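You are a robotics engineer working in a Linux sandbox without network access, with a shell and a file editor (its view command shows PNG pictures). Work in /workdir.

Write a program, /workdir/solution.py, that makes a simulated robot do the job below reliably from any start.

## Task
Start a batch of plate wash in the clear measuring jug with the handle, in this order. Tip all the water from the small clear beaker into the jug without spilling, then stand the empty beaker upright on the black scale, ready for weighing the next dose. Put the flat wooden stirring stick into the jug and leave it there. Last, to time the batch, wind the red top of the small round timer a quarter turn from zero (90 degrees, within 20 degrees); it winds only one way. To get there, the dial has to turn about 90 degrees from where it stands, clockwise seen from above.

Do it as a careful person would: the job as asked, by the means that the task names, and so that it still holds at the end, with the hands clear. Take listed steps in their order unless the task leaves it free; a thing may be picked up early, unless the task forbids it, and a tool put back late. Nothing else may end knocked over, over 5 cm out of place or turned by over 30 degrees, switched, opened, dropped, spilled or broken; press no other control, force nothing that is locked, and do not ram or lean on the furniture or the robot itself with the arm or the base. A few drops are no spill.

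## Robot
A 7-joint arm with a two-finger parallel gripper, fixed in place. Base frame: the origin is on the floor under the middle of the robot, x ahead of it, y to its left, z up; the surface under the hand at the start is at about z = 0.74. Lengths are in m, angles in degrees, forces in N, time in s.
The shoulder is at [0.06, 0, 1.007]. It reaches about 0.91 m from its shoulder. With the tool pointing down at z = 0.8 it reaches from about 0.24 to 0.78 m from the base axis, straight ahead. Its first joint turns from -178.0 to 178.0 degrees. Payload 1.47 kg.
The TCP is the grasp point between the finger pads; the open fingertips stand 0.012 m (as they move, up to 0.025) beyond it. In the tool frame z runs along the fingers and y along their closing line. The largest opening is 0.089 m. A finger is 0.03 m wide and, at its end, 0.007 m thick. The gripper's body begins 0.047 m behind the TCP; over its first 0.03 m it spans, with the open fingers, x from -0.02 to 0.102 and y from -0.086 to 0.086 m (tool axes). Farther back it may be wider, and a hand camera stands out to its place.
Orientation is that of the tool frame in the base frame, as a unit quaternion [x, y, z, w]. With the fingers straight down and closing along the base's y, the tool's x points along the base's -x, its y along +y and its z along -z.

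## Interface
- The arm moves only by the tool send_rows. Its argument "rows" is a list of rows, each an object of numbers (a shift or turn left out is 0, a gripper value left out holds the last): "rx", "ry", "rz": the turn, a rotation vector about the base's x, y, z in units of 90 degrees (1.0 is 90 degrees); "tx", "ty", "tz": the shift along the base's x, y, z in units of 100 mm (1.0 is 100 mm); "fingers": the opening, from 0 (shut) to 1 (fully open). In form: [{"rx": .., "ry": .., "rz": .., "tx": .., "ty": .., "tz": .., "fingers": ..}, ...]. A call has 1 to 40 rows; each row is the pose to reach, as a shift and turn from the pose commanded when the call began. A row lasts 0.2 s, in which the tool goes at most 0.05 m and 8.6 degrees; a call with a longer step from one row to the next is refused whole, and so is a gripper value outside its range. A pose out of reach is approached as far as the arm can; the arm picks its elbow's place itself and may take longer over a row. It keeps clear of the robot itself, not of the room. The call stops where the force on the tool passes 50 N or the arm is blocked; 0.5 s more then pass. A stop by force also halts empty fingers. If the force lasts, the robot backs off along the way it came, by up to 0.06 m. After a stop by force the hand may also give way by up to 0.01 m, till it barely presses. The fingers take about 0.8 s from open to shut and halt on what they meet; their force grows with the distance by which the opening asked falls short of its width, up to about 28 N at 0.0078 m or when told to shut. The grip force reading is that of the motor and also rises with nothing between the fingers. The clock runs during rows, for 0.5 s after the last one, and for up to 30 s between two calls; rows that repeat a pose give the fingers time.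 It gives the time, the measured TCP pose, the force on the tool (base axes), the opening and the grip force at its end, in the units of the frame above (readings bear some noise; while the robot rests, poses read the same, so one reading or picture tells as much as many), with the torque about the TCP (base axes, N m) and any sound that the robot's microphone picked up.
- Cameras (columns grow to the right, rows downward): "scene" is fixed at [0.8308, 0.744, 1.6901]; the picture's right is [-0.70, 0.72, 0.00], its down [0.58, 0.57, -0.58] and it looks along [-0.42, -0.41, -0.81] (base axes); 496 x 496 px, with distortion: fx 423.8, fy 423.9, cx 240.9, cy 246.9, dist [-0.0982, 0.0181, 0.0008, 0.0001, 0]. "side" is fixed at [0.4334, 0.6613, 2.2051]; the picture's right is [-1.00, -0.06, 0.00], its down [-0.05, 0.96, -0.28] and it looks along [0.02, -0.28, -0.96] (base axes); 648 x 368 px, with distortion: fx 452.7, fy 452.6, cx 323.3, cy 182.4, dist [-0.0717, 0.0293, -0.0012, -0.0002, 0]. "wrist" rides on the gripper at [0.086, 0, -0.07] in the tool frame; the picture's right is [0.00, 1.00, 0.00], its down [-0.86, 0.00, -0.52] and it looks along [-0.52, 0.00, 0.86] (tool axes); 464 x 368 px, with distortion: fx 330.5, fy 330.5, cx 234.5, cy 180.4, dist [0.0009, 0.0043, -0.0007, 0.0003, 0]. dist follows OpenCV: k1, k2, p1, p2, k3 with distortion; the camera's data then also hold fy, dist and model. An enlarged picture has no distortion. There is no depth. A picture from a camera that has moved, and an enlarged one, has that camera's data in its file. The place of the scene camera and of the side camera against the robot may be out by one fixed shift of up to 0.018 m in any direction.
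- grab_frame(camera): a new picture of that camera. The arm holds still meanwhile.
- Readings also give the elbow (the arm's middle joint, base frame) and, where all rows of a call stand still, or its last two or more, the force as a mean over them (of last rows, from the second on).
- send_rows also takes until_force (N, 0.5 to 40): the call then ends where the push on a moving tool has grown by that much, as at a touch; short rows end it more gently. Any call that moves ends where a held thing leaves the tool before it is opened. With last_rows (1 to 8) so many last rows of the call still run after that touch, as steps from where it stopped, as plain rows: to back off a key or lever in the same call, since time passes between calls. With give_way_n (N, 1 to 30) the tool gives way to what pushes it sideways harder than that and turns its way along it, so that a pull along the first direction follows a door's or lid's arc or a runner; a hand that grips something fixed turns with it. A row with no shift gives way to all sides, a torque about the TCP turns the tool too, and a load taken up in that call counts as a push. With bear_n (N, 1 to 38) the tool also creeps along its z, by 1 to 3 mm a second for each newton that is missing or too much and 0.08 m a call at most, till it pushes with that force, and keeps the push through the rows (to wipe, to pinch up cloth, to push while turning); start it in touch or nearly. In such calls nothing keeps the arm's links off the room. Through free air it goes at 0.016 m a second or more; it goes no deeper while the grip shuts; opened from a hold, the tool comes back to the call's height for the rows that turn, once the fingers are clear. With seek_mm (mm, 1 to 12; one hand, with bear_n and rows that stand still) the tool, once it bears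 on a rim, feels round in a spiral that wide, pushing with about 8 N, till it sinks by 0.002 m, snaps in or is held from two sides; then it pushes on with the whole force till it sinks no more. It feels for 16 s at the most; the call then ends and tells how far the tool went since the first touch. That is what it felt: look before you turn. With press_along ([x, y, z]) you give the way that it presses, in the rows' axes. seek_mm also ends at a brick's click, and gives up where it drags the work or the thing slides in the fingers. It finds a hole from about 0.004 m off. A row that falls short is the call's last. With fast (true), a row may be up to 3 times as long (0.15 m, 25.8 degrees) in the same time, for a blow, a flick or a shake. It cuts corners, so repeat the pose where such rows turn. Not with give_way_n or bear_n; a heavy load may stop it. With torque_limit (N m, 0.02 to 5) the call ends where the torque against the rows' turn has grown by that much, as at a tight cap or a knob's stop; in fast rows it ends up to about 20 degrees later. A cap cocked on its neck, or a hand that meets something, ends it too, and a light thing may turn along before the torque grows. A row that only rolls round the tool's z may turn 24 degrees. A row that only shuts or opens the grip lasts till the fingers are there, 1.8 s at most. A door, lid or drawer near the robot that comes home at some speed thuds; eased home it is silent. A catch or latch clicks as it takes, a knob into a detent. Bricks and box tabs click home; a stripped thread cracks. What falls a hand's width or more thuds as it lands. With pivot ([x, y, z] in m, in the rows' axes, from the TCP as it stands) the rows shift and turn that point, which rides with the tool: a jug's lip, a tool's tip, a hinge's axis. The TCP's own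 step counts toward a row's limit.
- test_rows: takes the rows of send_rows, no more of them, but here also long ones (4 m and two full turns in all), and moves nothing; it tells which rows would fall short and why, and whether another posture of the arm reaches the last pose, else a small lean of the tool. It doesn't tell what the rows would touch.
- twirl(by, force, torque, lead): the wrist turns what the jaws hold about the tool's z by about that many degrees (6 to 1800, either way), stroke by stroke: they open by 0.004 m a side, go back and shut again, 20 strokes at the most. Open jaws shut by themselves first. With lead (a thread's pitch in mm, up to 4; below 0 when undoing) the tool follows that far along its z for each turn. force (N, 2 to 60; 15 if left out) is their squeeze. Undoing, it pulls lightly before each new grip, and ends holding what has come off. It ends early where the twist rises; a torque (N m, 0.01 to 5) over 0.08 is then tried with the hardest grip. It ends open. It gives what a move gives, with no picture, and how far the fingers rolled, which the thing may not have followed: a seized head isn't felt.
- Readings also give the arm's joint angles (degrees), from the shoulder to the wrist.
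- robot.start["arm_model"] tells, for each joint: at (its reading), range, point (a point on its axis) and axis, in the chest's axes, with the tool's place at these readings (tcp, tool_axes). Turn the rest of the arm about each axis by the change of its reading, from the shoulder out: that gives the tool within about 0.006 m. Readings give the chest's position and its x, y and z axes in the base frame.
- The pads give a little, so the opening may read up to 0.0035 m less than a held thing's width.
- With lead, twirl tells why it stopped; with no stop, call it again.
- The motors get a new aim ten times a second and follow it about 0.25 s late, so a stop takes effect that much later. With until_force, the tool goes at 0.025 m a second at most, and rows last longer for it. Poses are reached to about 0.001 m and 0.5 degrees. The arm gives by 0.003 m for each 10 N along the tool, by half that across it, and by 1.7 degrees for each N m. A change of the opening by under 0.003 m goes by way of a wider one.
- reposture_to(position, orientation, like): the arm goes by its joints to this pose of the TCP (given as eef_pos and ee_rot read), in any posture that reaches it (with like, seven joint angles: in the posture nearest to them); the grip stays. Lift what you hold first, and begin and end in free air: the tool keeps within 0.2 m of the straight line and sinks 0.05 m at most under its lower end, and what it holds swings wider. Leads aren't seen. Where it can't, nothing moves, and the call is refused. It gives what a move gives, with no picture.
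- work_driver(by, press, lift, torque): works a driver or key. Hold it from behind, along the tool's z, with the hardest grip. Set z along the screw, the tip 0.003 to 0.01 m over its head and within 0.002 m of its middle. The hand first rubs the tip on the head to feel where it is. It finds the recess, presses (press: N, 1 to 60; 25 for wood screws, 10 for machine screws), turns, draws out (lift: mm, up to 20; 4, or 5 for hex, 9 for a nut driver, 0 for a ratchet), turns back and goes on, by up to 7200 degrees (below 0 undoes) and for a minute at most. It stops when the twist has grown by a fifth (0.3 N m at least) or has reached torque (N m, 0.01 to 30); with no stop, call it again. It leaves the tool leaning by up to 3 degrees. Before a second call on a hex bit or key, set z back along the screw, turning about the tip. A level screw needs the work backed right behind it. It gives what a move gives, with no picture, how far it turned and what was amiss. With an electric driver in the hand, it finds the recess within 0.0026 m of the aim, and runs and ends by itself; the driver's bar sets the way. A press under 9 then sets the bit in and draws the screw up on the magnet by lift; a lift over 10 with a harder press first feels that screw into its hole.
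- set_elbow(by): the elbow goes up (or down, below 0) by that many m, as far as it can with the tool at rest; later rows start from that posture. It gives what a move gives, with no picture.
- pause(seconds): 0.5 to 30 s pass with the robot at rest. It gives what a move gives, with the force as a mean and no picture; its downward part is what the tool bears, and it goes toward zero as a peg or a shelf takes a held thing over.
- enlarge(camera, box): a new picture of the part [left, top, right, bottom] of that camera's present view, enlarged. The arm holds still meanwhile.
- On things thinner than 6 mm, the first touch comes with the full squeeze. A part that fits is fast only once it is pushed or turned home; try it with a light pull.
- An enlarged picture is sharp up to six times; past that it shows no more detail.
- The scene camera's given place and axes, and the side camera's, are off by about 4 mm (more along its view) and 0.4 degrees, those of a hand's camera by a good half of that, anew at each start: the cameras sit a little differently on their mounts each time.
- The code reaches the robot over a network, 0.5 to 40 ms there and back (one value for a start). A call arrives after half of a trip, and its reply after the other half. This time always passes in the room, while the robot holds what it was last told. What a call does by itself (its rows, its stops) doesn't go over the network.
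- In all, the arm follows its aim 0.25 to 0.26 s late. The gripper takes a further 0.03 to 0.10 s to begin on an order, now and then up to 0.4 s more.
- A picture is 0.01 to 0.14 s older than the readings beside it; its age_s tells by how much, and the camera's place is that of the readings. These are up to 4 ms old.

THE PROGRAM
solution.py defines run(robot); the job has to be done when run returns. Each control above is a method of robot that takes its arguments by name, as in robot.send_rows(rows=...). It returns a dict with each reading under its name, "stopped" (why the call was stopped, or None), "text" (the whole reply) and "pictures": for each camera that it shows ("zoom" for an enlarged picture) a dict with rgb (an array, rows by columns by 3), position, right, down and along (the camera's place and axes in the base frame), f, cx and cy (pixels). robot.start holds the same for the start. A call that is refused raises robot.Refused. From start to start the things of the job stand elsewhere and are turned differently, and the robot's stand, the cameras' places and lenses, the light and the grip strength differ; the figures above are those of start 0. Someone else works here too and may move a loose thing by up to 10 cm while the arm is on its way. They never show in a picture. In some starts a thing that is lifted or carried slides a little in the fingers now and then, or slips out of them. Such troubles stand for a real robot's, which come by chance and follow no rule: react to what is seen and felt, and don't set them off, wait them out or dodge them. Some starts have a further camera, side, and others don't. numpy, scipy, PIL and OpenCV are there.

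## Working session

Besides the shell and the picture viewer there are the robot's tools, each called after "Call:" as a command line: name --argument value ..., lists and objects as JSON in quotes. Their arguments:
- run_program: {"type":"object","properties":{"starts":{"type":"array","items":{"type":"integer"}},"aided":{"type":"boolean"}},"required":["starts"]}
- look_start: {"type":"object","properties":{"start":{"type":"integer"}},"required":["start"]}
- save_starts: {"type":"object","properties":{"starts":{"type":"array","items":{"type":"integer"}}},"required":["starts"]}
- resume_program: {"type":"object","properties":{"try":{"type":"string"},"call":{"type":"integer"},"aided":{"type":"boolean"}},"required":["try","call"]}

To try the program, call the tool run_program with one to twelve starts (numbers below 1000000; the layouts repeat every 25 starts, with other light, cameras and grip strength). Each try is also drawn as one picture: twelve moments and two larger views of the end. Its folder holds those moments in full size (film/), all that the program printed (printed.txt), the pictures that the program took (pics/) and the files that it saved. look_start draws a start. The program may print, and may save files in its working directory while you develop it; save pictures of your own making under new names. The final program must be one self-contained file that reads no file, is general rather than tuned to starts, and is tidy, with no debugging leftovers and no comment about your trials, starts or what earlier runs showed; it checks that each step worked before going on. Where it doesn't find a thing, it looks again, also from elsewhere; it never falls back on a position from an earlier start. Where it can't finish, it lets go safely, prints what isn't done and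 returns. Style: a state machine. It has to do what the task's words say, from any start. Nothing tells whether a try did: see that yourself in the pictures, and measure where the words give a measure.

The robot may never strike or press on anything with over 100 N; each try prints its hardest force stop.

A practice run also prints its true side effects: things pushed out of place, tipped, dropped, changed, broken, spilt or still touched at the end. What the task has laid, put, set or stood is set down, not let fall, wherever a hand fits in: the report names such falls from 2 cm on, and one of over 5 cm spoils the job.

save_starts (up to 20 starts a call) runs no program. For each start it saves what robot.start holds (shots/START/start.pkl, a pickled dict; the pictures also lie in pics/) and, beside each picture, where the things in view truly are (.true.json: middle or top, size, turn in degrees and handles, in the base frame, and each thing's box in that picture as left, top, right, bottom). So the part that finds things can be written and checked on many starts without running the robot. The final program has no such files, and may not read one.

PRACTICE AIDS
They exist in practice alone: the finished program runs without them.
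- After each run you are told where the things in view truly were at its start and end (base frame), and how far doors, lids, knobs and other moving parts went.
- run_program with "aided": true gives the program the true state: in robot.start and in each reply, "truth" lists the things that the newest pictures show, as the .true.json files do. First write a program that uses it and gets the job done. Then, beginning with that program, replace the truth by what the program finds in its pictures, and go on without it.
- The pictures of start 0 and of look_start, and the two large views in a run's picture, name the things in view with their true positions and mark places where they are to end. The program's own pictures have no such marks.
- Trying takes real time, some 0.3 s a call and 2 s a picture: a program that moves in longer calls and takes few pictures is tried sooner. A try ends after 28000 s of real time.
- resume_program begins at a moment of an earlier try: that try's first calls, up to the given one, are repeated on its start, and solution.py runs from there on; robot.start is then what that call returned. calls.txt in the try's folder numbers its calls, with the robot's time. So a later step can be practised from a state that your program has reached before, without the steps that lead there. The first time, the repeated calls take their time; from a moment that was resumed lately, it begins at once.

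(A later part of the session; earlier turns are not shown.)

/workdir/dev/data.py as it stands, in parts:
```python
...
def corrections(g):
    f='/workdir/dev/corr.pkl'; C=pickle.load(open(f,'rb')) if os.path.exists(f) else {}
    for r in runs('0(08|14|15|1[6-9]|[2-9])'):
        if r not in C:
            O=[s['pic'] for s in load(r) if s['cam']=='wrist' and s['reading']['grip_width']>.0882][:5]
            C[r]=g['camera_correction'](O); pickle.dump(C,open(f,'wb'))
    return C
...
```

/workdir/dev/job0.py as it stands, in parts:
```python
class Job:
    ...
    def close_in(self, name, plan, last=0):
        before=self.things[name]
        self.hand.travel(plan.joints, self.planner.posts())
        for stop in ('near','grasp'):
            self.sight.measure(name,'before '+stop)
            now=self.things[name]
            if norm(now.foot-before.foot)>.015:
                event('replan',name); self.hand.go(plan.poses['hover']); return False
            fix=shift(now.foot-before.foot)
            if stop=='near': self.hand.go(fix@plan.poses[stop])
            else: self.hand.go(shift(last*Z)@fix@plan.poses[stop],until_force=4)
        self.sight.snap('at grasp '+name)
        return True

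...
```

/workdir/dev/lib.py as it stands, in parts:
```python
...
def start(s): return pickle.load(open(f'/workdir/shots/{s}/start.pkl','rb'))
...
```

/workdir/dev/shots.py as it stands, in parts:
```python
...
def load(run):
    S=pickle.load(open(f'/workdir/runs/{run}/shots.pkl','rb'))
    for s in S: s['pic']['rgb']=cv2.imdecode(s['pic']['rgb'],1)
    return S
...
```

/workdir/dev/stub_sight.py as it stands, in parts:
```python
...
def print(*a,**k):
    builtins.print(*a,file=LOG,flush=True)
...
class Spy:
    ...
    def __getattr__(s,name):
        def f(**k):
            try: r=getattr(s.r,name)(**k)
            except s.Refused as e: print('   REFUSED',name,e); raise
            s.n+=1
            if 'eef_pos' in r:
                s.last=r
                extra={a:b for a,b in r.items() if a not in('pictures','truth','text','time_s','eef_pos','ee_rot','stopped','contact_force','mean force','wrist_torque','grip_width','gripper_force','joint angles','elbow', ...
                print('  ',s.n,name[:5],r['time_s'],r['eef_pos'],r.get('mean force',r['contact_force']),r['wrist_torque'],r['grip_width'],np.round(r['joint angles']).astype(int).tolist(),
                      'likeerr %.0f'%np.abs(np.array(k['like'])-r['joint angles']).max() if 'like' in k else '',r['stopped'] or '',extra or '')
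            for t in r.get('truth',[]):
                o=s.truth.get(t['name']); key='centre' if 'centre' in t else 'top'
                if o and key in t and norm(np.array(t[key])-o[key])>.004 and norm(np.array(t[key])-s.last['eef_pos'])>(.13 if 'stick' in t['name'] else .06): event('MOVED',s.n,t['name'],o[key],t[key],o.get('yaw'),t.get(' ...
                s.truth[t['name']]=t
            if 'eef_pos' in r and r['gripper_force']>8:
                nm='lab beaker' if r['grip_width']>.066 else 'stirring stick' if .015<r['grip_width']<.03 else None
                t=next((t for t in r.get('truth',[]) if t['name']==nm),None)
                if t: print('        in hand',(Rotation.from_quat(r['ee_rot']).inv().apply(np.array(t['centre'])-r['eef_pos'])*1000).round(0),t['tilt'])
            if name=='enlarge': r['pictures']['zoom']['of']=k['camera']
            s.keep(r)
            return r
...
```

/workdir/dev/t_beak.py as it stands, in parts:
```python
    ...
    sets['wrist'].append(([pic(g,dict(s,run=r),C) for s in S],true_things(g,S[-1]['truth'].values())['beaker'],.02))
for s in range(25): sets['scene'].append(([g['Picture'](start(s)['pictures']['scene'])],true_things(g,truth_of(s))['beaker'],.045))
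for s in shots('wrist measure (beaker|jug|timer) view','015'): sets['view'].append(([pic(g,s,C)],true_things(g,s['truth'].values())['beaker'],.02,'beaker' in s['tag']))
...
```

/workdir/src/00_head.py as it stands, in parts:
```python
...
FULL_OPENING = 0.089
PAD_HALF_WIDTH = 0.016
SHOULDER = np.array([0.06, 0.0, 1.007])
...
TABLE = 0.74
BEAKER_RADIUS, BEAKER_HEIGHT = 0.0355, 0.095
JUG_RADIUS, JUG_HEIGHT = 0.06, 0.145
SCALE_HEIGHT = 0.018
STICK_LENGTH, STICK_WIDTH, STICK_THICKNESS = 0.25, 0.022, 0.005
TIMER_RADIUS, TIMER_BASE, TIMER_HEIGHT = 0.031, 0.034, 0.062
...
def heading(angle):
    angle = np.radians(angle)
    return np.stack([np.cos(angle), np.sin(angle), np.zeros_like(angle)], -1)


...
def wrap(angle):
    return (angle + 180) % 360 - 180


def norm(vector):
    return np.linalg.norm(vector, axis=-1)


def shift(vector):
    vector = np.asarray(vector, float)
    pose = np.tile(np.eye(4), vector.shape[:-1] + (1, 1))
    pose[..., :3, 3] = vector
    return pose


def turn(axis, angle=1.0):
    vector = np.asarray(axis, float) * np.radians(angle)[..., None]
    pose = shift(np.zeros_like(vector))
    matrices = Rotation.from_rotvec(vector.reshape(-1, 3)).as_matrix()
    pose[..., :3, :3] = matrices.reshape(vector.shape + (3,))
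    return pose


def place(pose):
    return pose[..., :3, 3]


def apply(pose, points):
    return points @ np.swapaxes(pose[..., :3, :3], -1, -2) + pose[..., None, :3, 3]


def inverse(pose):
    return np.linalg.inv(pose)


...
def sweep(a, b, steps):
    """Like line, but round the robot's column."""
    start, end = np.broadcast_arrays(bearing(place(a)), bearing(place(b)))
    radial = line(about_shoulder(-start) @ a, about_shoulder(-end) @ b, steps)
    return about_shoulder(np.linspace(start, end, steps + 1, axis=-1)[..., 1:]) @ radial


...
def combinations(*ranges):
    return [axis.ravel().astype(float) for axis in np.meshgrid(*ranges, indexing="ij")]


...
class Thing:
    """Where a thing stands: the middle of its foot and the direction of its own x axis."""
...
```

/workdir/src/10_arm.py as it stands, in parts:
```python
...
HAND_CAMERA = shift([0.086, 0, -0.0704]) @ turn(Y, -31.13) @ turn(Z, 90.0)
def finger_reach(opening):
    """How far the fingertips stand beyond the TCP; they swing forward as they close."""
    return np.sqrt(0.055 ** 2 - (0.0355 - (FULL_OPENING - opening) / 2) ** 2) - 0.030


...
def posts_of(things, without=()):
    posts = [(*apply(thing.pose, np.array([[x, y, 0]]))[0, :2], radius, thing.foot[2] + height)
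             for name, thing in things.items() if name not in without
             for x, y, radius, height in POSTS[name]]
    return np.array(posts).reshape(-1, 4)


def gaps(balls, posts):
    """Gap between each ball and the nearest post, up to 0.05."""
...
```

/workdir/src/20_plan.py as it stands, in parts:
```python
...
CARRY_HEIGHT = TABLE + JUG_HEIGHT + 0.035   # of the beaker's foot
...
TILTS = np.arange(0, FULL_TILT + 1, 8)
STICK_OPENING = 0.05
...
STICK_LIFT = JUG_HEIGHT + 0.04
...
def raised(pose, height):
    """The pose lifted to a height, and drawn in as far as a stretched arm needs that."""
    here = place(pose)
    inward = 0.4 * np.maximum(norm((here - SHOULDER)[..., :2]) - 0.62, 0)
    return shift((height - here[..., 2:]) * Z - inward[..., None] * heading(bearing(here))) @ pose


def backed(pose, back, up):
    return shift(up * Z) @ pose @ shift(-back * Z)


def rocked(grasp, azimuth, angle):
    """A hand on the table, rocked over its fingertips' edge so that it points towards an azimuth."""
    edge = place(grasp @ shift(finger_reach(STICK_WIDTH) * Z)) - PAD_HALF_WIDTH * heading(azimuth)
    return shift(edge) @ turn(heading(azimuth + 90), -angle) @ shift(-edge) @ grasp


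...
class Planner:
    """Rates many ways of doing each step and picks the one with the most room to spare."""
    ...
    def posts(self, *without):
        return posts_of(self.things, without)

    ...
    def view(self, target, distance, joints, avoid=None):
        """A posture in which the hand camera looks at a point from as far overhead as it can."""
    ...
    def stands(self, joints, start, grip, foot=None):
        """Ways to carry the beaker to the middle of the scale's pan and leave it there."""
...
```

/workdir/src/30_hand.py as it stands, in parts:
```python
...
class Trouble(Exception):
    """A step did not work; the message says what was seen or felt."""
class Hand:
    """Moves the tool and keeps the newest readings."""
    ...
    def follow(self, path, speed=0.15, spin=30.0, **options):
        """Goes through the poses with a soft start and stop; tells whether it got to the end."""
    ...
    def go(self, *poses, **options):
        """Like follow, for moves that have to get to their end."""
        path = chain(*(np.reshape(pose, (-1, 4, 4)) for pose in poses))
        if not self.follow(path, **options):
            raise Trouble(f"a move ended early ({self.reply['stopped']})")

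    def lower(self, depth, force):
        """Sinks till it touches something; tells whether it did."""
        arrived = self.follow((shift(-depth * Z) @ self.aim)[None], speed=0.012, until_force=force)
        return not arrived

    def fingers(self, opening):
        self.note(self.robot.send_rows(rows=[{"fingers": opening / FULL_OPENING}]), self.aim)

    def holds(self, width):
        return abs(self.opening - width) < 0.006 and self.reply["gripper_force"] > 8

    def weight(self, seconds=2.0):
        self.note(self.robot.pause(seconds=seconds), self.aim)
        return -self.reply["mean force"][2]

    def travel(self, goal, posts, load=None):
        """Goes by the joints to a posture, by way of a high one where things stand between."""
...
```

View /workdir/dev/m.png

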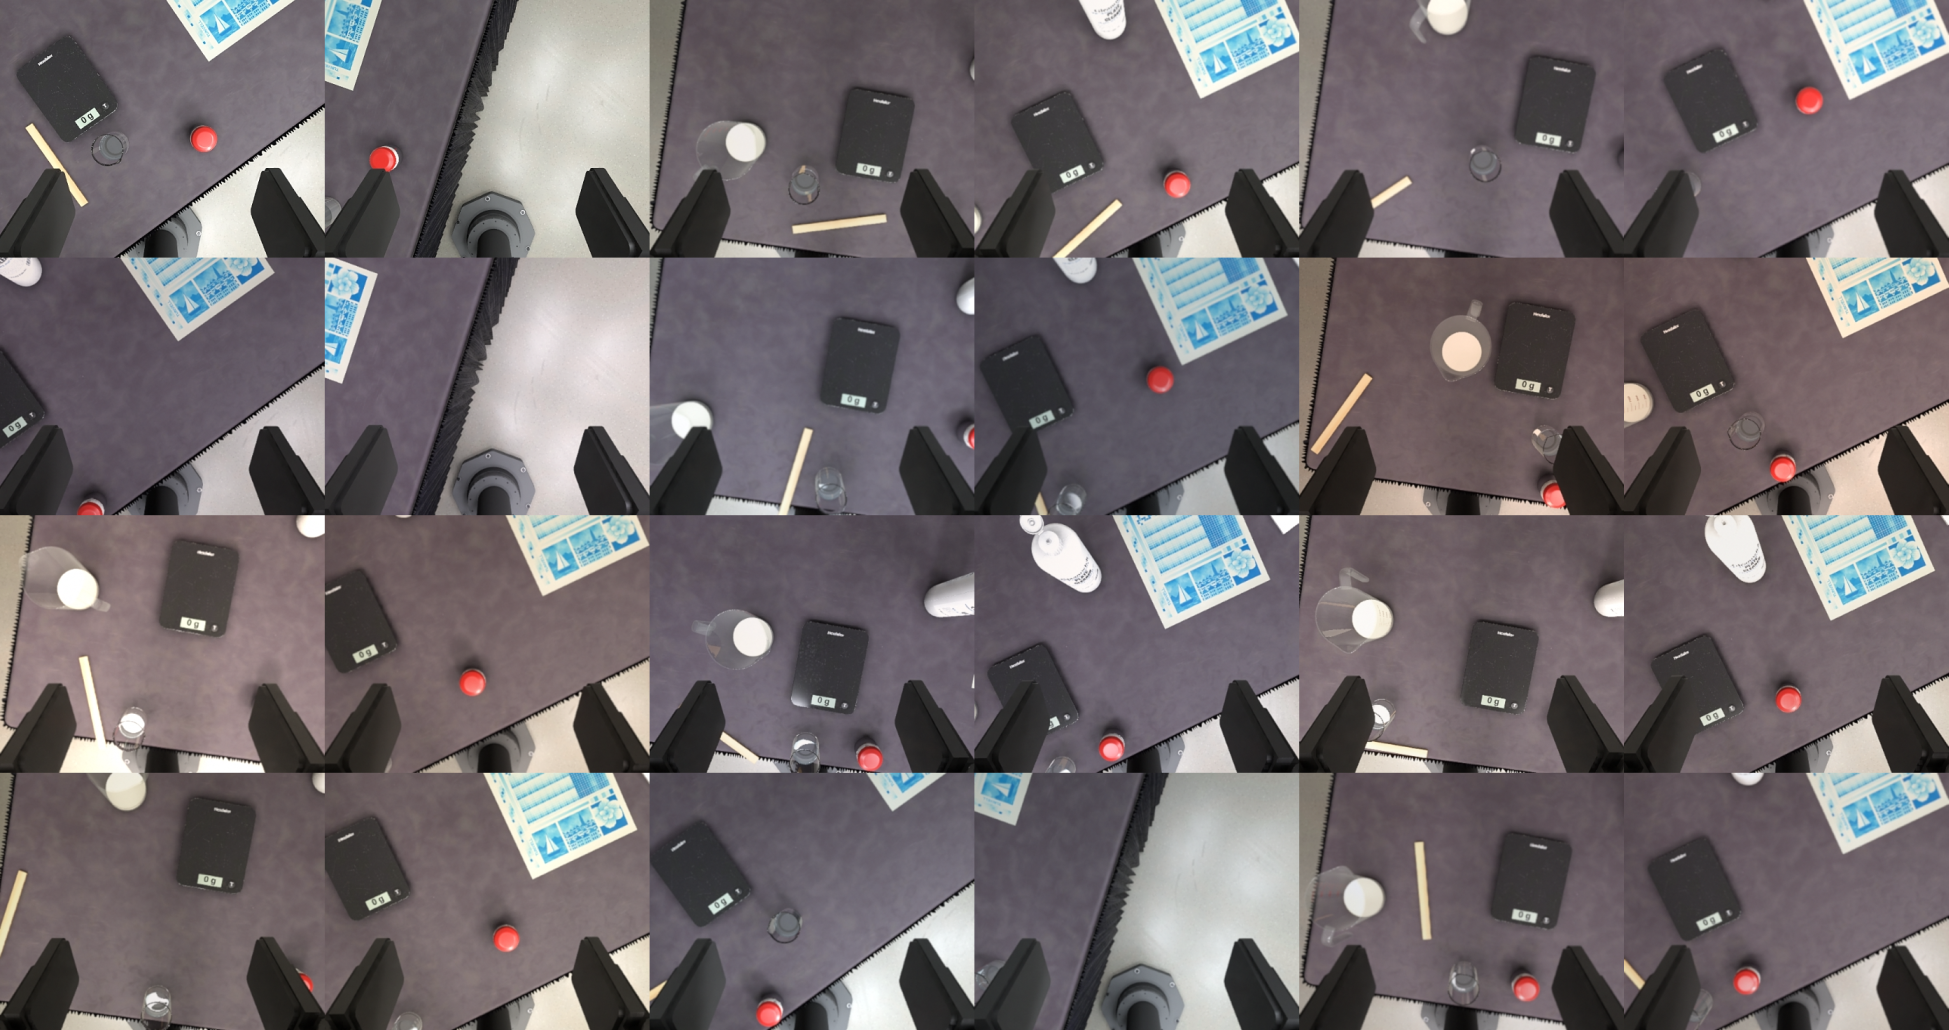

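```bash
cd /workdir/dev; OPENBLAS_NUM_THREADS=1 python3 - <<'E'
from data import *
for r in ['014_start7','014_start8','014_start10']:
    last=None
    for s in load(r):
        t=s['truth']['stirring stick']; k=(t['centre'],t['yaw'])
        if k!=last: print(r,s['n'],s['tag'],k,s['reading']['eef_pos']); last=k
E
grep -h "left the tool" ../runs/*/log.txt | cut -c1-330 | head -5; cat plan_test2.py
```

```text
014_start7 0 start ([0.575, 0.412, 0.742], 85.0) [0.3204, -0.0093, 1.2545]
014_start7 61 at grasp stick ([0.517, 0.424, 0.742], 86.0) [0.5669, 0.3172, 0.773]
014_start8 0 start ([0.41, 0.31, 0.742], -46.0) [0.2909, 0.294, 1.1834]
014_start8 61 at grasp stick ([0.42, 0.388, 0.742], -45.0) [0.3445, 0.3776, 0.7731]
014_start10 0 start ([0.2, 0.763, 0.742], -133.0) [0.3038, 0.1012, 1.1891]
014_start10 59 at grasp stick ([0.248, 0.688, 0.742], -132.0) [0.1411, 0.7004, 0.7757]
   64 send_ 105.0 [0.4415, 0.2844, 0.8729] [1.2, 0.3, 2.1] [-0.04, 0.07, 0.0] 0.0001 [35, 8, 2, 124, 0, 48, -39]  stopped in row 8: the held thing left the tool; the commanded pose is now the measured one {'stopped in row 8': 'the held thing left the tool; the commanded pose is now the measured one'}
   83 send_ 129.4 [0.4448, 0.2839, 0.899] [-1.1, -0.6, 1.6] [0.01, 0.04, 0.01] 0.0002 [34, 6, 2, 122, 0, 52, -39]  stopped in row 10: the held thing left the tool; the commanded pose is now the measured one {'stopped in row 10': 'the held thing left the tool; the commanded pose is now the measured one'}
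   104 send_ 156.8 [0.5971, 0.3426, 1.0483] [0.2, 0.3, -0.5] [0.03, -0.02, -0.02] 0.0 [28, 12, 1, 99, 18, 43, -52]  stopped in row 11: the held thing left the tool; the commanded pose is now the measured one {'heard': 'thud', 'stopped in row 11': 'the held thing left the tool; the commanded pose is now the measured one'}
   127 send_ 184.9 [0.738, 0.3751, 1.098] [0.5, -0.2, -0.7] [0.05, 0.02, 0.07] 0.0 [17, 31, 13, 76, 28, 29, -62]  stopped in row 7: the held thing left the tool; the commanded pose is now the measured one {'stopped in row 7': 'the held thing left the tool; the commanded pose is now the measured one'}
   19 send_ 31.1 [0.8165, 0.1468, 0.9145] [-0.4, 0.5, 1.7] [0.05, 0.17, -0.04] 0.0002 [16, 42, -3, 81, -64, 26, 86]  stopped in row 10: the held thing left the tool; the commanded pose is now the measured one {'stopped in row 10': 'the held thing left the tool; the commanded pose is now the measured one'}
import sys; sys.path.insert(0,'dev')
from lib import *
g=load_src('20'); globals().update({k:v for k,v in g.items() if k!='__name__'})
np.set_printoptions(precision=0,suppress=True)
def azp(T): z=T[:3,2]; return '%4.0f/%3.0f'%(wrap(np.degrees(np.arctan2(z[1],z[0]))-bearing(place(T))),-np.degrees(np.arcsin(np.clip(z[2],-1,1))))
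for s in map(int,sys.argv[1:]):
    st=start(s); K=Kinematics(st); th=true_things(g,truth_of(s)); P=Planner(K,th); o='%2d '%s
    th['beaker']=Thing(th['scale'].foot+SCALE_HEIGHT*Z); t2=time.time()
    p=P.take_stick(); t3=time.time()
    if p is None: o+=' NO STICK'
    else:
        G0=p.poses['grasp']; G=rocked(G0,th['stick'].yaw+p.poses['end'],p.poses['rock']); o+='rock %2d'%p.poses['rock']; grip=inverse(th['stick'].pose)@G; L=shift(STICK_LIFT*Z)@G
        q=K.track(p.joints,chain(line(p.poses['hover'],G0,10),line(G0,G,4),line(G,L,10)))[0][-1]
        if grip[0,3]<0: grip=turn(Z,180.)@grip
        l=P.lean(q,L,grip); o+=' | K %.1f %s flip %d L %.1f u %4.0f roll %3.0f %s turn %.0f dist %.2f'%(p.cost,azp(G),grip[0,0]<0,l.cost,wrap(l.poses['azimuth']-bearing(th['jug'].foot)),l.poses['roll'],azp(l.poses['down']),norm(turn_between(L,l.poses['down'])),norm(th['jug'].foot-th['stick'].foot))
    print(o,'t %.1f'%(t3-t2),flush=True)
```

```bash
cd /workdir && cp -r src dev/src_old && cat > src/40_sight.py <<'E'


# ---------------------------------------------------------------- matching outlines to pictures

FAINT = {"edge": 0.002, "lighter": 0.02, "redder": 0.05}    # slopes that hardly count, by look
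DOUBT = 0.25                                # what a stretch of outline costs where it should show


class Picture:
    """A picture with its camera, as lightness, redness and what is not hidden."""

    def __init__(self, data, correction):
        self.pose = shift(data["position"])
        self.pose[:3, :3] = np.column_stack([data["right"], data["down"], data["along"]])
        self.pose = self.pose @ shift(correction)
        self.focal = np.array([data["f"], data.get("fy", data["f"])])
        self.middle = np.array([data["cx"], data["cy"]])
        self.lens = np.array(data.get("dist", np.zeros(5)))
        red, green, blue = np.moveaxis(data["rgb"].astype(np.float32), -1, 0)
        self.light = np.log(0.3 * red + 0.5 * green + 0.2 * blue + 25)
        self.redness = (red - np.maximum(green, blue)) / (red + 40)
        self.shown = np.zeros_like(red)
        self.shown[2:-2, 2:-2] = 1

    def project(self, points):
        seen = (points - place(self.pose)) @ self.pose[:3, :3]
        flat = seen[..., :2] / np.maximum(seen[..., 2:], 1e-3)
        square = np.minimum(np.sum(flat ** 2, -1, keepdims=True), 1.5)
        pixels = self.middle + self.focal * flat * (1 + square * (self.lens[0] + square * self.lens[1]))
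        return np.clip(pixels, -9999, 9999).astype(np.float32)

    def without_fingers(self, opening):
        corners = np.array([(x, opening / 2 + out, finger_reach(opening) - back)
                            for x in (-PAD_HALF_WIDTH, PAD_HALF_WIDTH)
                            for out, back in ((-0.001, 0), (0.01, 0), (-0.001, 0.06), (0.035, 0.06))])
        for side in (-1, 1):
            pixels = self.project(apply(self.pose @ inverse(HAND_CAMERA), corners * [1, side, 1]))
            cv2.fillConvexPoly(self.shown, cv2.convexHull(pixels.astype(np.int32)), 0)
        return self

    def sample(self, layer, points, blur=0.0):
        """A layer's values at rows of points, blurred over that length."""
        pixels = blur * self.focal[0] / norm(points.mean((0, 1)) - place(self.pose))
        layer = cv2.GaussianBlur(layer, (0, 0), max(pixels, 0.6))
        return cv2.remap(layer, self.project(points), None, cv2.INTER_LINEAR)

    def edges(self, grid, step, look):
        """Direction and clearness of the edges on a grid of points, and where the grid is shown.

        For edges of either sign the direction's angle is doubled, so that both signs agree.
        """
        shown = cv2.erode(np.float32(self.sample(self.shown, grid, 0.45 * step) > 0.98), np.ones((3, 3)))
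        if not shown.any():
            return shown, shown
        values = self.sample(self.redness if look == "redder" else self.light, grid, 0.45 * step)
        slope = (cv2.Scharr(values, -1, 1, 0) + 1j * cv2.Scharr(values, -1, 0, 1)) * shown / 32
        size = np.abs(slope)
        faint = 2 * np.median(size[shown > 0]) + FAINT[look]
        if look == "edge":
            slope, size = (ndimage.gaussian_filter(part, 1) for part in (slope ** 2 / (size + 1e-9), size))
        return slope * shown / np.hypot(cv2.dilate(size, np.ones((5, 5))), faint), shown


@dataclass
class Outline:
    """A level curve on a thing, as x + iy, and how the picture changes across it from right to left."""
    points: np.ndarray
    height: float
    look: str                               # "lighter", "redder" or any "edge"
    weight: float

    def stencil(self, yaw, step, size):
        """The curve's normals and its length, drawn round the corner of a square array."""
        points = self.points * np.exp(1j * np.radians(yaw)) / step
        middles, normals = (points[1:] + points[:-1]) / 2, np.diff(points) * 1j
        length = np.abs(normals) + 1e-9
        normals = (normals / length) ** (2 if self.look == "edge" else 1)
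        cells = np.round(middles + np.array([1, 1j, -1, -1j])[:, None] * (0.25 + 0.25j))
        cells = (cells.imag % size * size + cells.real % size).astype(int).ravel()
        weights = self.weight * length / length.sum() / 4
        real, imag, share = (np.bincount(cells, np.tile(value * weights, 4), size ** 2).reshape(size, size)
                             for value in (normals.real, normals.imag, 1))
        return np.complex64(real + 1j * imag), np.float32(share)


@dataclass
class Shape:
    """A thing's outlines, the yaws to try roughly and then finely, and the quality that tells it."""
    outlines: list
    yaws: np.ndarray
    fine_yaws: np.ndarray
    quality: float


@dataclass
class Match:
    score: float                            # the edges found along the outlines, less the doubt
    seen: float                             # the share of the outlines that the pictures show
    pose: np.ndarray

    @property
    def quality(self):
        return self.score / max(self.seen, 0.05) + DOUBT

    @property
    def thing(self):
        return Thing(place(self.pose), np.degrees(np.arctan2(self.pose[1, 0], self.pose[0, 0])))


def ring(radius, spout=0.0, spout_width=1.0):
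    angle = np.linspace(-180, 180, 361)
    bulge = spout * np.maximum(1 - (180 - np.abs(angle)) / spout_width, 0) ** 1.5
    return (radius + bulge) * np.exp(1j * np.radians(angle))


def polyline(*corners):
    return np.concatenate([np.linspace(a, b, int(abs(b - a) / 0.001)) for a, b in zip(corners, corners[1:])])


def oblong(left, right, half):
    side = 1j * half
    return polyline(left - side, right - side, right + side, left + side, left - side)


JUG_RIM = [Outline(ring(0.059, 0.016, 48), JUG_HEIGHT, "edge", 0.45),
           Outline(polyline(0.062 - 0.0105j, 0.097 - 0.0105j, 0.097 + 0.0105j, 0.062 + 0.0105j),
                   0.125, "edge", 0.2)]
FILLED_JUG = Shape(JUG_RIM + [Outline(ring(0.05), 0.031, "edge", 0.35)],
                   np.arange(-180, 180, 12.0), np.arange(-12, 13, 3.0), 0.42)
SHAPES = {
    "beaker": Shape([Outline(ring(0.034, 0.004, 22), BEAKER_HEIGHT, "edge", 0.75),
                     Outline(ring(0.033), 0.003, "edge", 0.25)],
                    np.zeros(1), np.arange(-180, 180, 15.0), 0.42),
    "jug": replace(FILLED_JUG, outlines=JUG_RIM + [Outline(ring(0.0495), 0.017, "lighter", 0.35)]),
    "scale": Shape([Outline(oblong(*SCALE_SIDES), SCALE_HEIGHT, "edge", 0.7),
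                    Outline(oblong(-0.116, -0.092, 0.03), SCALE_HEIGHT, "lighter", 0.3)],
                   np.arange(-180, 180, 5.0), np.arange(-4, 5, 1.0), 0.48),
    "stick": Shape([Outline(oblong(-STICK_LENGTH / 2, STICK_LENGTH / 2, STICK_WIDTH / 2), 0.004, "lighter", 0.85)]
                   + [Outline(end * (STICK_LENGTH / 2 + polyline(-0.01j, 0.01j)), 0.004, "lighter", 0.075)
                      for end in (-1, 1)],
                   np.arange(-90, 90, 3.0), np.arange(-3, 3.1, 0.5), 0.66),
    "timer": Shape([Outline(ring(TIMER_RADIUS), 0.052, "redder", 1.0)], np.zeros(1), np.zeros(1), 0.42),
}


def scan(pictures, outlines, frame, distance, yaws, step, count=1):
    """The best matches of outlines over a frame's plane, within a distance of its origin."""
    span = round(distance / step)
    reach = span + int(max(np.abs(outline.points).max() for outline in outlines) / step) + 2
    size = fft.next_fast_len(2 * reach + 1)
    ticks = (np.arange(size) - reach) * step
    grid = apply(frame, np.dstack(np.meshgrid(ticks, ticks, [0.0])))
    spectra = {}
    for height, look in {(outline.height, outline.look) for outline in outlines}:
        maps = [picture.edges(grid + height * frame[:3, 2], step, look) for picture in pictures]
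        edges, shown = (sum(parts) for parts in zip(*maps))
        spectra[height, look] = fft.fft2(np.complex64([edges / np.maximum(shown, 1), np.minimum(shown, 1)]))
    window = slice(reach - span, reach + span + 1)
    scores, seen = np.zeros((2, len(yaws), 2 * span + 1, 2 * span + 1), np.float32)
    for i, yaw in enumerate(yaws):
        product = sum(spectra[outline.height, outline.look] * fft.fft2(outline.stencil(yaw, step, size)).conj()
                      for outline in outlines)
        found, seen[i] = fft.ifft2(product).real[:, window, window]
        scores[i] = found - DOUBT * seen[i]
    offsets = np.dstack(np.meshgrid(ticks[window], ticks[window], [0.0]))
    best = scores.max(0) - 0.01 * norm(offsets) / distance
    rows, columns = np.nonzero(best == cv2.dilate(best, np.ones((round(0.05 / step) | 1,) * 2)))
    matches = []
    for row, column in sorted(zip(rows, columns), key=lambda cell: -best[cell])[:count]:
        i = np.argmax(scores[:, row, column])
        pose = frame @ shift(offsets[row, column]) @ turn(Z, yaws[i])
        matches.append(Match(scores[i, row, column], seen[i, row, column], pose))
    return matches


def search(pictures, shape, frame, distance, count=3):
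    """Like scan, first roughly and then to the millimetre; the best match comes first."""
    rough = scan(pictures, shape.outlines, frame, distance, shape.yaws, 0.003, count)
    matches = [scan(pictures, shape.outlines, match.pose, 0.006, shape.fine_yaws, 0.001)[0] for match in rough]
    return sorted(matches, key=lambda match: -match.score)


# ---------------------------------------------------------------- seeing

FINGER_EDGES = np.array([[(15, 53.3, -7), (15, 52.7, 9)], [(15, 51.7, 11), (15, 47.7, 11)],
                         [(12, 44.5, 9.8), (-11, 44.5, 9.7)], [(-13.2, 44.5, 7), (-13.2, 44.5, -12)]]) / 1000
WORK_AREA = shift([0.45, 0.0, TABLE]), 0.85     # its middle, and how far it goes from there


class Sight:
    """Finds things in the cameras' pictures."""

    def __init__(self, robot, hand, things):
        self.robot, self.hand, self.things = robot, hand, things
        self.fixed = {name: data for name, data in robot.start["pictures"].items() if name != "wrist"}
        self.corrections = {name: np.zeros(3) for name in robot.start["pictures"]}
        self.shapes = dict(SHAPES)

    def grab(self, camera):
        return self.robot.grab_frame(camera=camera)["pictures"][camera]

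    def hand_picture(self, data=None):
        return Picture(data or self.grab("wrist"), self.corrections["wrist"]).without_fingers(self.hand.opening)

    def fixed_pictures(self):
        return [Picture(self.grab(camera), self.corrections[camera]) for camera in self.fixed]

    def close_ups(self, point):
        """Pictures of the space round a point from each camera that has it in view, taken as needed."""
        for camera, data in self.fixed.items():
            picture = Picture(data, self.corrections[camera])
            half = 0.22 * picture.focal[0] / norm(point - place(picture.pose))
            corners = picture.project(point) + [[-half], [half]]
            box = np.clip(corners, 0, picture.light.shape[::-1]).astype(int)
            if np.diff(box, axis=0).min() > half:
                reply = self.robot.enlarge(camera=camera, box=box.ravel().tolist())
                yield Picture(reply["pictures"]["zoom"], self.corrections[camera])
        yield self.hand_picture()

    def align_hand_camera(self, shots):
        """Finds how far the hand camera is off its given place, from the open fingers in its pictures."""
        picture = Picture(dict(shots[0], rgb=np.mean([data["rgb"] for data in shots], 0)), np.zeros(3))
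        points = np.linspace(FINGER_EDGES[:, 0], FINGER_EDGES[:, 1], 8, axis=1)
        points = apply(inverse(HAND_CAMERA), np.concatenate([points, points[:, ::-1] * [1, -1, 1]]))
        outward = np.cross(points, np.gradient(points, axis=1))
        points, outward = points.reshape(-1, 3), (0.0004 * outward / norm(outward)[..., None]).reshape(-1, 3)
        correction = np.zeros(3)
        for step in (0.001, 0.0002):
            tried = correction + np.column_stack(combinations(*[np.arange(-9, 10) * step] * 3))
            outside, inside = (picture.sample(picture.light, apply(picture.pose, points + side - tried[:, None]))
                               for side in (outward, -outward))
            contrast = (outside - inside).mean(-1)
            correction = tried[np.argmax(contrast)]
        if contrast.max() > 0.15:
            self.corrections["wrist"] = correction

    def align_fixed_cameras(self):
        """Finds how far the fixed cameras are off, from the things that the hand camera has measured."""
        for camera, data in self.fixed.items():
            picture = Picture(data, np.zeros(3))
            rates, errors = [0.05 * np.eye(3)], [np.zeros(3)]
            for name, thing in self.things.items():
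                match = search([picture], replace(self.shapes[name], yaws=np.zeros(1)), thing.pose, 0.04, 1)[0]
                if match.score > 0.12:
                    ray = thing.foot - place(picture.pose)
                    rates.append((np.eye(3) - np.outer(ray / ray[2], Z)) @ picture.pose[:3, :3])
                    errors.append(thing.foot - place(match.pose))
            self.corrections[camera] = np.linalg.lstsq(np.vstack(rates), np.concatenate(errors), rcond=None)[0]

    def footing(self, name, point):
        """The point at the height at which that thing would rest there: on the table or on the scale."""
        height = TABLE
        if name != "scale" and "scale" in self.things:
            x, y, _ = apply(inverse(self.things["scale"].pose), point[None])[0]
            left, right, half = SCALE_SIDES
            height += SCALE_HEIGHT * (left < x < right and abs(y) < half)
        return np.append(point[:2], height)

    def has_room(self, name, match):
        """Whether a match is neither part of the robot nor of one of the other round things."""
        others = {other: self.things[other] for other in {"jug", "timer"} & set(self.things) - {name}}
        ball = np.append(place(match.pose), 0.0)
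        return gaps(ball, posts_of(others)) > 0.008 and 0.2 < norm((ball[:3] - SHOULDER)[:2]) < 1.0

    def candidates(self, name, pictures, witnesses):
        """Places where the pictures suggest a thing, first those that other cameras' pictures support."""
        def support(match):
            shape = replace(self.shapes[name], yaws=np.zeros(1))
            return match.score + sum(search([other], shape, match.pose, 0.035, 1)[0].score for other in witnesses)

        matches = [match for match in search(pictures, self.shapes[name], *WORK_AREA, 6)
                   if match.score > 0.05 and self.has_room(name, match)]
        return [place(match.pose) for match in sorted(matches, key=support, reverse=True)[:3]]

    def spot(self, name, point, seen):
        """The thing as the hand camera sees it near a point, if at least that much of it shows."""
        shape = self.shapes[name]
        matches = search([self.hand_picture()], shape, shift(self.footing(name, point)), 0.13)
        match = next((match for match in matches if self.has_room(name, match)), None)
        return match.thing if match and match.quality > shape.quality and match.seen > seen else None

    def has_moved(self, name):
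        """Whether a thing is clearly seen away from its known place; the new place is then noted."""
        known, shape = self.things[name], self.shapes[name]
        shape = replace(shape, yaws=shape.yaws[np.abs(shape.yaws) < 50])
        for picture in self.close_ups(known.foot + 0.05 * Z):
            here = scan([picture], shape.outlines, known.pose, 0.012, np.zeros(1), 0.001)[0]
            best = search([picture], shape, known.pose, 0.13)[0]
            if best.score > max(here.score + 0.07, 0.1) and norm(place(best.pose) - known.foot) > 0.012:
                self.things[name] = best.thing
                return True
            if here.score > 0.1:
                break
        return False

    def beaker_grip(self, grip, spout):
        """The grip as it is now: between the pads the beaker can slide and tilt."""
        picture = Picture(self.grab("wrist"), self.corrections["wrist"])
        pads = self.hand.pose @ inverse(grip) @ shift(-BEAKER_GRIP_DEPTH * Z)
        tilt, rise = combinations(np.arange(-12, 13, 3), np.arange(-0.018, 0.005, 0.002))
        frames = pads @ turn(Y, tilt) @ shift((rise[:, None] + BEAKER_GRIP_DEPTH - BEAKER_HEIGHT) * Z)
        matches = [scan([picture], SHAPES["beaker"].outlines, frame, 0.012, [spout + 180.0], 0.001)[0]
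                   for frame in frames]
        match = matches[np.argmax([match.score for match in matches] - np.abs(tilt) / 200 - np.abs(rise) * 2)]
        if match.quality < 0.38:
            return grip
        return inverse(match.pose @ turn(Z, -spout - 180.0) @ shift(BEAKER_HEIGHT * Z)) @ self.hand.pose

    def leaning_stick(self):
        """The stick, if the hand camera sees it as a light bar from the jug's floor to over its rim."""
        picture, jug = self.hand_picture(), self.things["jug"]
        azimuth, skew, back = combinations(np.arange(0, 360, 4), np.arange(-90, 91, 10), [0.02, 0.04])
        foot = jug.foot - back[:, None] * heading(azimuth + skew) + 0.01 * Z
        rim = jug.foot + (JUG_RADIUS - 0.004) * heading(azimuth) + JUG_HEIGHT * Z
        bar = np.linspace(foot, rim + 0.1 * (rim - foot), 16, axis=1)[:, 2:]
        across = np.cross(bar - place(picture.pose), (rim - foot)[:, None])
        across *= 0.019 / norm(across)[..., None]
        middle, left, right = (picture.sample(picture.light, bar + side * across, 0.002) for side in (0, -1, 1))
        contrast = np.percentile(middle - np.maximum(left, right), 40, axis=-1)
        return Thing(jug.foot, azimuth[np.argmax(contrast)]) if contrast.max() > 0.15 else None

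    def timer_band(self, timer):
        """The band of marks on the timer's top that faces the hand camera, a column for each half degree."""
        picture = self.hand_picture()
        towards = place(picture.pose) - timer.foot
        angle = np.degrees(np.arctan2(towards[1], towards[0])) + np.arange(-45, 45.1, 0.5)
        heights = np.linspace(TIMER_BASE + 0.003, TIMER_BASE + 0.013, 20)[:, None, None]
        return picture.sample(picture.light, timer.foot + TIMER_RADIUS * heading(angle) + heights * Z)
E
cat > src/50_job.py <<'E'


# ---------------------------------------------------------------- the job

WIND_ANGLE = 92
EMPTY_BEAKER_WEIGHT = 1.0
CLEAR_HEIGHT = TABLE + 0.26
SEARCH_RINGS = [(0.64, (80, 45, 10, -25)), (0.72, (-70, -40, -10, 25, 60, 95)), (0.42, (100, 55, 10, -35))]
ATTEMPTS = 6


@dataclass
class Hold:
    """What the hand holds, how it holds it, and the pose in which it picked it up."""
    name: str
    width: float
    grip: np.ndarray
    source: np.ndarray


def planned(plan, what):
    if plan is None:
        raise Trouble(f"there is no safe way to {what}")
    return plan.poses


class Job:
    """A state machine: each state does a step, checks it and returns the next state."""

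    def __init__(self, robot):
        self.robot = robot
        self.things = {}
        self.hand = Hand(robot)
        self.sight = Sight(robot, self.hand, self.things)
        self.planner = Planner(self.hand.kinematics, self.things)
        self.left = {"pour": "tipping the water into the jug", "stand": "standing the beaker on the scale",
                     "stick": "putting the stick into the jug", "wind": "winding the timer"}
        self.done = set()
        self.overview = []
        self.hold = None
        self.spout = 0.0
        self.wound = 0.0

    def run(self):
        state, visits = self.survey, Counter()
        while state:
            visits[state] += 1
            if visits[state] > ATTEMPTS and state != self.recover:
                state = self.give_up
            try:
                state = state()
            except (Trouble, self.robot.Refused) as trouble:
                print(f"{state.__name__}: {trouble}")
                state = {self.recover: self.give_up, self.give_up: None}.get(state, self.recover)
        missing = [words for step, words in self.left.items() if step not in self.done]
        print("Not done: " + "; ".join(missing) if missing else "The job is done.")

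    def resume(self):
        """The state in which the job goes on from where it stands."""
        if not {"jug", "scale"} <= set(self.things):
            return self.survey
        if "stand" not in self.done:
            return self.take_beaker if not self.hold else self.stand if "pour" in self.done else self.pour
        if "stick" not in self.done:
            return self.put_stick if self.hold else self.take_stick if "stick" in self.things else self.check_stick
        return self.review if "wind" in self.done else self.wind

    # Looking for things.

    def look_at(self, point, distance, avoid=None):
        """Takes the hand camera to look at a point; tells whether the arm could."""
        plan = self.planner.view(point, distance, self.hand.joints, avoid)
        if plan:
            self.hand.travel(plan.joints, self.planner.posts())
        return plan is not None

    def look_round(self, radius, bearings):
        points = SHOULDER + radius * heading(np.array(bearings)) + (TABLE - SHOULDER[2]) * Z
        shots = [self.sight.grab("wrist") for point in points if self.look_at(point, 0.6)]
        if shots and not self.overview:
            self.sight.align_hand_camera(shots)
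        self.overview = [self.sight.hand_picture(data) for data in shots]

    def guesses(self, name):
        """Places at which to look for a thing: where it was, then what ever new views suggest."""
        if name in self.things:
            yield from [self.things[name].foot] * 2
        for ring_of_views in [None] + SEARCH_RINGS:
            if ring_of_views:
                self.look_round(*ring_of_views)
            fixed = self.sight.fixed_pictures()
            if self.overview:
                yield from self.sight.candidates(name, self.overview, fixed)
            for picture in fixed:
                yield from self.sight.candidates(name, [picture], [])[:2]

    def find(self, name):
        """Looks at a thing from above and notes where it is."""
        looked = []
        for point in self.guesses(name):
            for _ in range(3):
                avoid = next((pose for spot, pose in looked[::-1] if norm(spot - point) < 0.03), None)
                if not self.look_at(point + 0.05 * Z, 0.38, avoid):
                    break
                looked.append((point, self.hand.pose))
                thing = self.sight.spot(name, point, 0.6)
                if thing is None:
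                    break
                if norm(self.sight.footing(name, thing.foot) - thing.foot) < 0.001 and norm(thing.foot - point) < 0.05:
                    self.things[name] = thing
                    return thing
                point = thing.foot
        raise Trouble(f"the {name} was not found")

    def close_in(self, name, plan, short=0.0):
        """Brings the open fingers round a thing, looking on the way whether it is still there."""
        hand, before = self.hand, self.things[name]

        def follow_up(tolerance):
            now = self.sight.spot(name, before.foot, 0.12)
            if now is None:
                raise Trouble(f"the {name} is not seen where it was")
            turned = wrap(2 * (now.yaw - before.yaw)) / 2 if name == "stick" else 0.0
            if norm(now.foot - self.things[name].foot) > tolerance or abs(turned) > 6:
                self.things[name] = now
                raise Trouble(f"the {name} has moved")
            return Thing(now.foot, before.yaw + turned if name == "stick" else now.yaw), turned

        hand.travel(plan.joints, self.planner.posts())
        for goal, options in ((plan.poses["near"], {}), (shift(short * Z) @ plan.poses["grasp"], {"until_force": 4})):
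            self.things[name], turned = follow_up(0.012)
            hand.go(shift(self.things[name].foot) @ turn(Z, turned) @ shift(-before.foot) @ goal, **options)
        follow_up(0.012)

    def grip(self, name, width):
        self.hand.fingers(0)
        if not self.hand.holds(width):
            raise Trouble(f"the fingers closed to {self.hand.opening:.3f} m, which is not the {name}")

    def withdraw(self, height=CLEAR_HEIGHT):
        """Backs the open hand away from what it was at, and lifts it."""
        away = backed(self.hand.aim, 0.05, 0.02)
        self.hand.follow(away[None], speed=0.06)
        self.hand.follow(raised(away, max(height, away[2, 3]))[None])

    # The states.

    def survey(self):
        self.hand.fingers(FULL_OPENING)
        self.look_round(*SEARCH_RINGS[0])
        for name in ("timer", "stick"):
            with suppress(Trouble):
                self.find(name)
        for name in ("jug", "scale"):
            self.find(name)
        self.sight.align_fixed_cameras()
        return self.take_beaker

    def take_beaker(self):
        hand = self.hand
        self.find("beaker")
        plan = self.planner.take_beaker(full="pour" not in self.done)
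        planned(plan, "grip the beaker")
        self.close_in("beaker", plan)
        self.grip("beaker", 2 * BEAKER_RADIUS)
        beaker = self.things["beaker"]
        azimuth = np.degrees(np.arctan2(hand.pose[1, 2], hand.pose[0, 2]))
        rim = shift(beaker.foot + BEAKER_HEIGHT * Z) @ turn(Z, azimuth)
        self.hold = Hold("beaker", 2 * BEAKER_RADIUS, inverse(rim) @ hand.pose, hand.aim)
        self.spout = wrap(beaker.yaw + 180 - azimuth)
        hand.go(shift((CARRY_HEIGHT - beaker.foot[2]) * Z) @ hand.aim, speed=0.08)
        self.check_hold()
        return self.resume()

    def check_hold(self):
        if not self.hand.holds(self.hold.width):
            raise Trouble(f"the {self.hold.name} is no longer in the fingers")

    def allow_for_sliding(self, path):
        """Measures the beaker in the fingers, and shifts the hand's path so that the beaker keeps to its own."""
        self.check_hold()
        before, self.hold.grip = self.hold.grip, self.sight.beaker_grip(self.hold.grip, self.spout)
        return path @ inverse(before) @ self.hold.grip

    def pour(self):
        hand = self.hand
        self.allow_for_sliding(hand.aim)
        path = planned(self.planner.pour(hand.joints, hand.aim, self.hold.grip, self.spout), "pour")["pour"]
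        hand.go(sweep(hand.aim, path[0], 16))
        if self.sight.has_moved("jug"):
            return self.pour
        path = self.allow_for_sliding(path)
        try:
            hand.go(path[TILTS <= DRY_TILT], speed=0.06, spin=20)
            if self.sight.has_moved("jug"):
                return self.pour
            path = self.allow_for_sliding(path)
            hand.go(path[TILTS >= DRY_TILT], spin=9)
            weights = [hand.weight(), hand.weight()]
            while weights[-2] - weights[-1] > 0.2:
                weights.append(hand.weight())
            self.check_hold()
            if min(weights) > EMPTY_BEAKER_WEIGHT + 0.4:
                raise Trouble(f"the beaker still weighs {min(weights):.1f} N")
        finally:
            if hand.holds(self.hold.width):
                hand.retrace(path)
        self.done.add("pour")
        self.sight.shapes["jug"] = FILLED_JUG
        return self.stand

    def stand(self):
        hand = self.hand
        self.allow_for_sliding(hand.aim)
        poses = planned(self.planner.stand(hand.joints, hand.aim, self.hold.grip), "reach the scale")
        hand.go(sweep(hand.aim, poses["above"], 16))
        if self.sight.has_moved("scale"):
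            return self.stand
        low, down = self.allow_for_sliding(np.array([poses["low"], poses["down"]]))
        hand.go(low, speed=0.1)
        if self.sight.has_moved("scale"):
            raise Trouble("the scale has moved")
        down = self.allow_for_sliding(down)
        hand.go(shift(0.025 * Z) @ down, speed=0.06)
        if not hand.lower(0.06, 2) or hand.pose[2, 3] > down[2, 3] + 0.016:
            raise Trouble("the beaker did not touch down where the scale should be")
        self.check_hold()
        foot = place(hand.pose @ inverse(self.hold.grip)) - BEAKER_HEIGHT * Z
        hand.fingers(FULL_OPENING)
        self.hold, self.things["beaker"] = None, Thing(self.sight.footing("beaker", foot))
        self.withdraw()
        return self.check_beaker

    def check_beaker(self):
        scale, beaker = self.find("scale"), self.find("beaker")
        if norm((beaker.foot - scale.foot)[:2]) > 0.035:
            self.done.discard("stand")
            raise Trouble("the beaker is not in the middle of the scale's pan")
        self.done.add("stand")
        return self.resume()

    def take_stick(self):
        hand = self.hand
        self.find("jug")
        self.find("stick")
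        plan = self.planner.take_stick()
        poses = planned(plan, "grip the stick")
        hand.fingers(STICK_OPENING)
        self.close_in("stick", plan, short=0.008)
        hand.lower(0.016, 3)
        hand.go(hand.aim @ shift((finger_reach(STICK_OPENING) - finger_reach(STICK_WIDTH)) * Z))
        self.grip("stick", STICK_WIDTH)
        stick = self.things["stick"]
        if poses["rock"]:
            hand.follow(rocked(hand.aim, stick.yaw + poses["end"], np.linspace(0, poses["rock"], 5)), spin=25)
        self.hold = Hold("stick", STICK_WIDTH, inverse(stick.pose @ turn(Z, poses["end"])) @ hand.pose, hand.aim)
        hand.go(shift(STICK_LIFT * Z) @ hand.aim, speed=0.1)
        self.check_hold()
        return self.put_stick

    def put_stick(self):
        hand = self.hand
        del self.things["stick"]
        return None

    def check_stick(self):
        return None
E
echo
```

```text
(no output)
```

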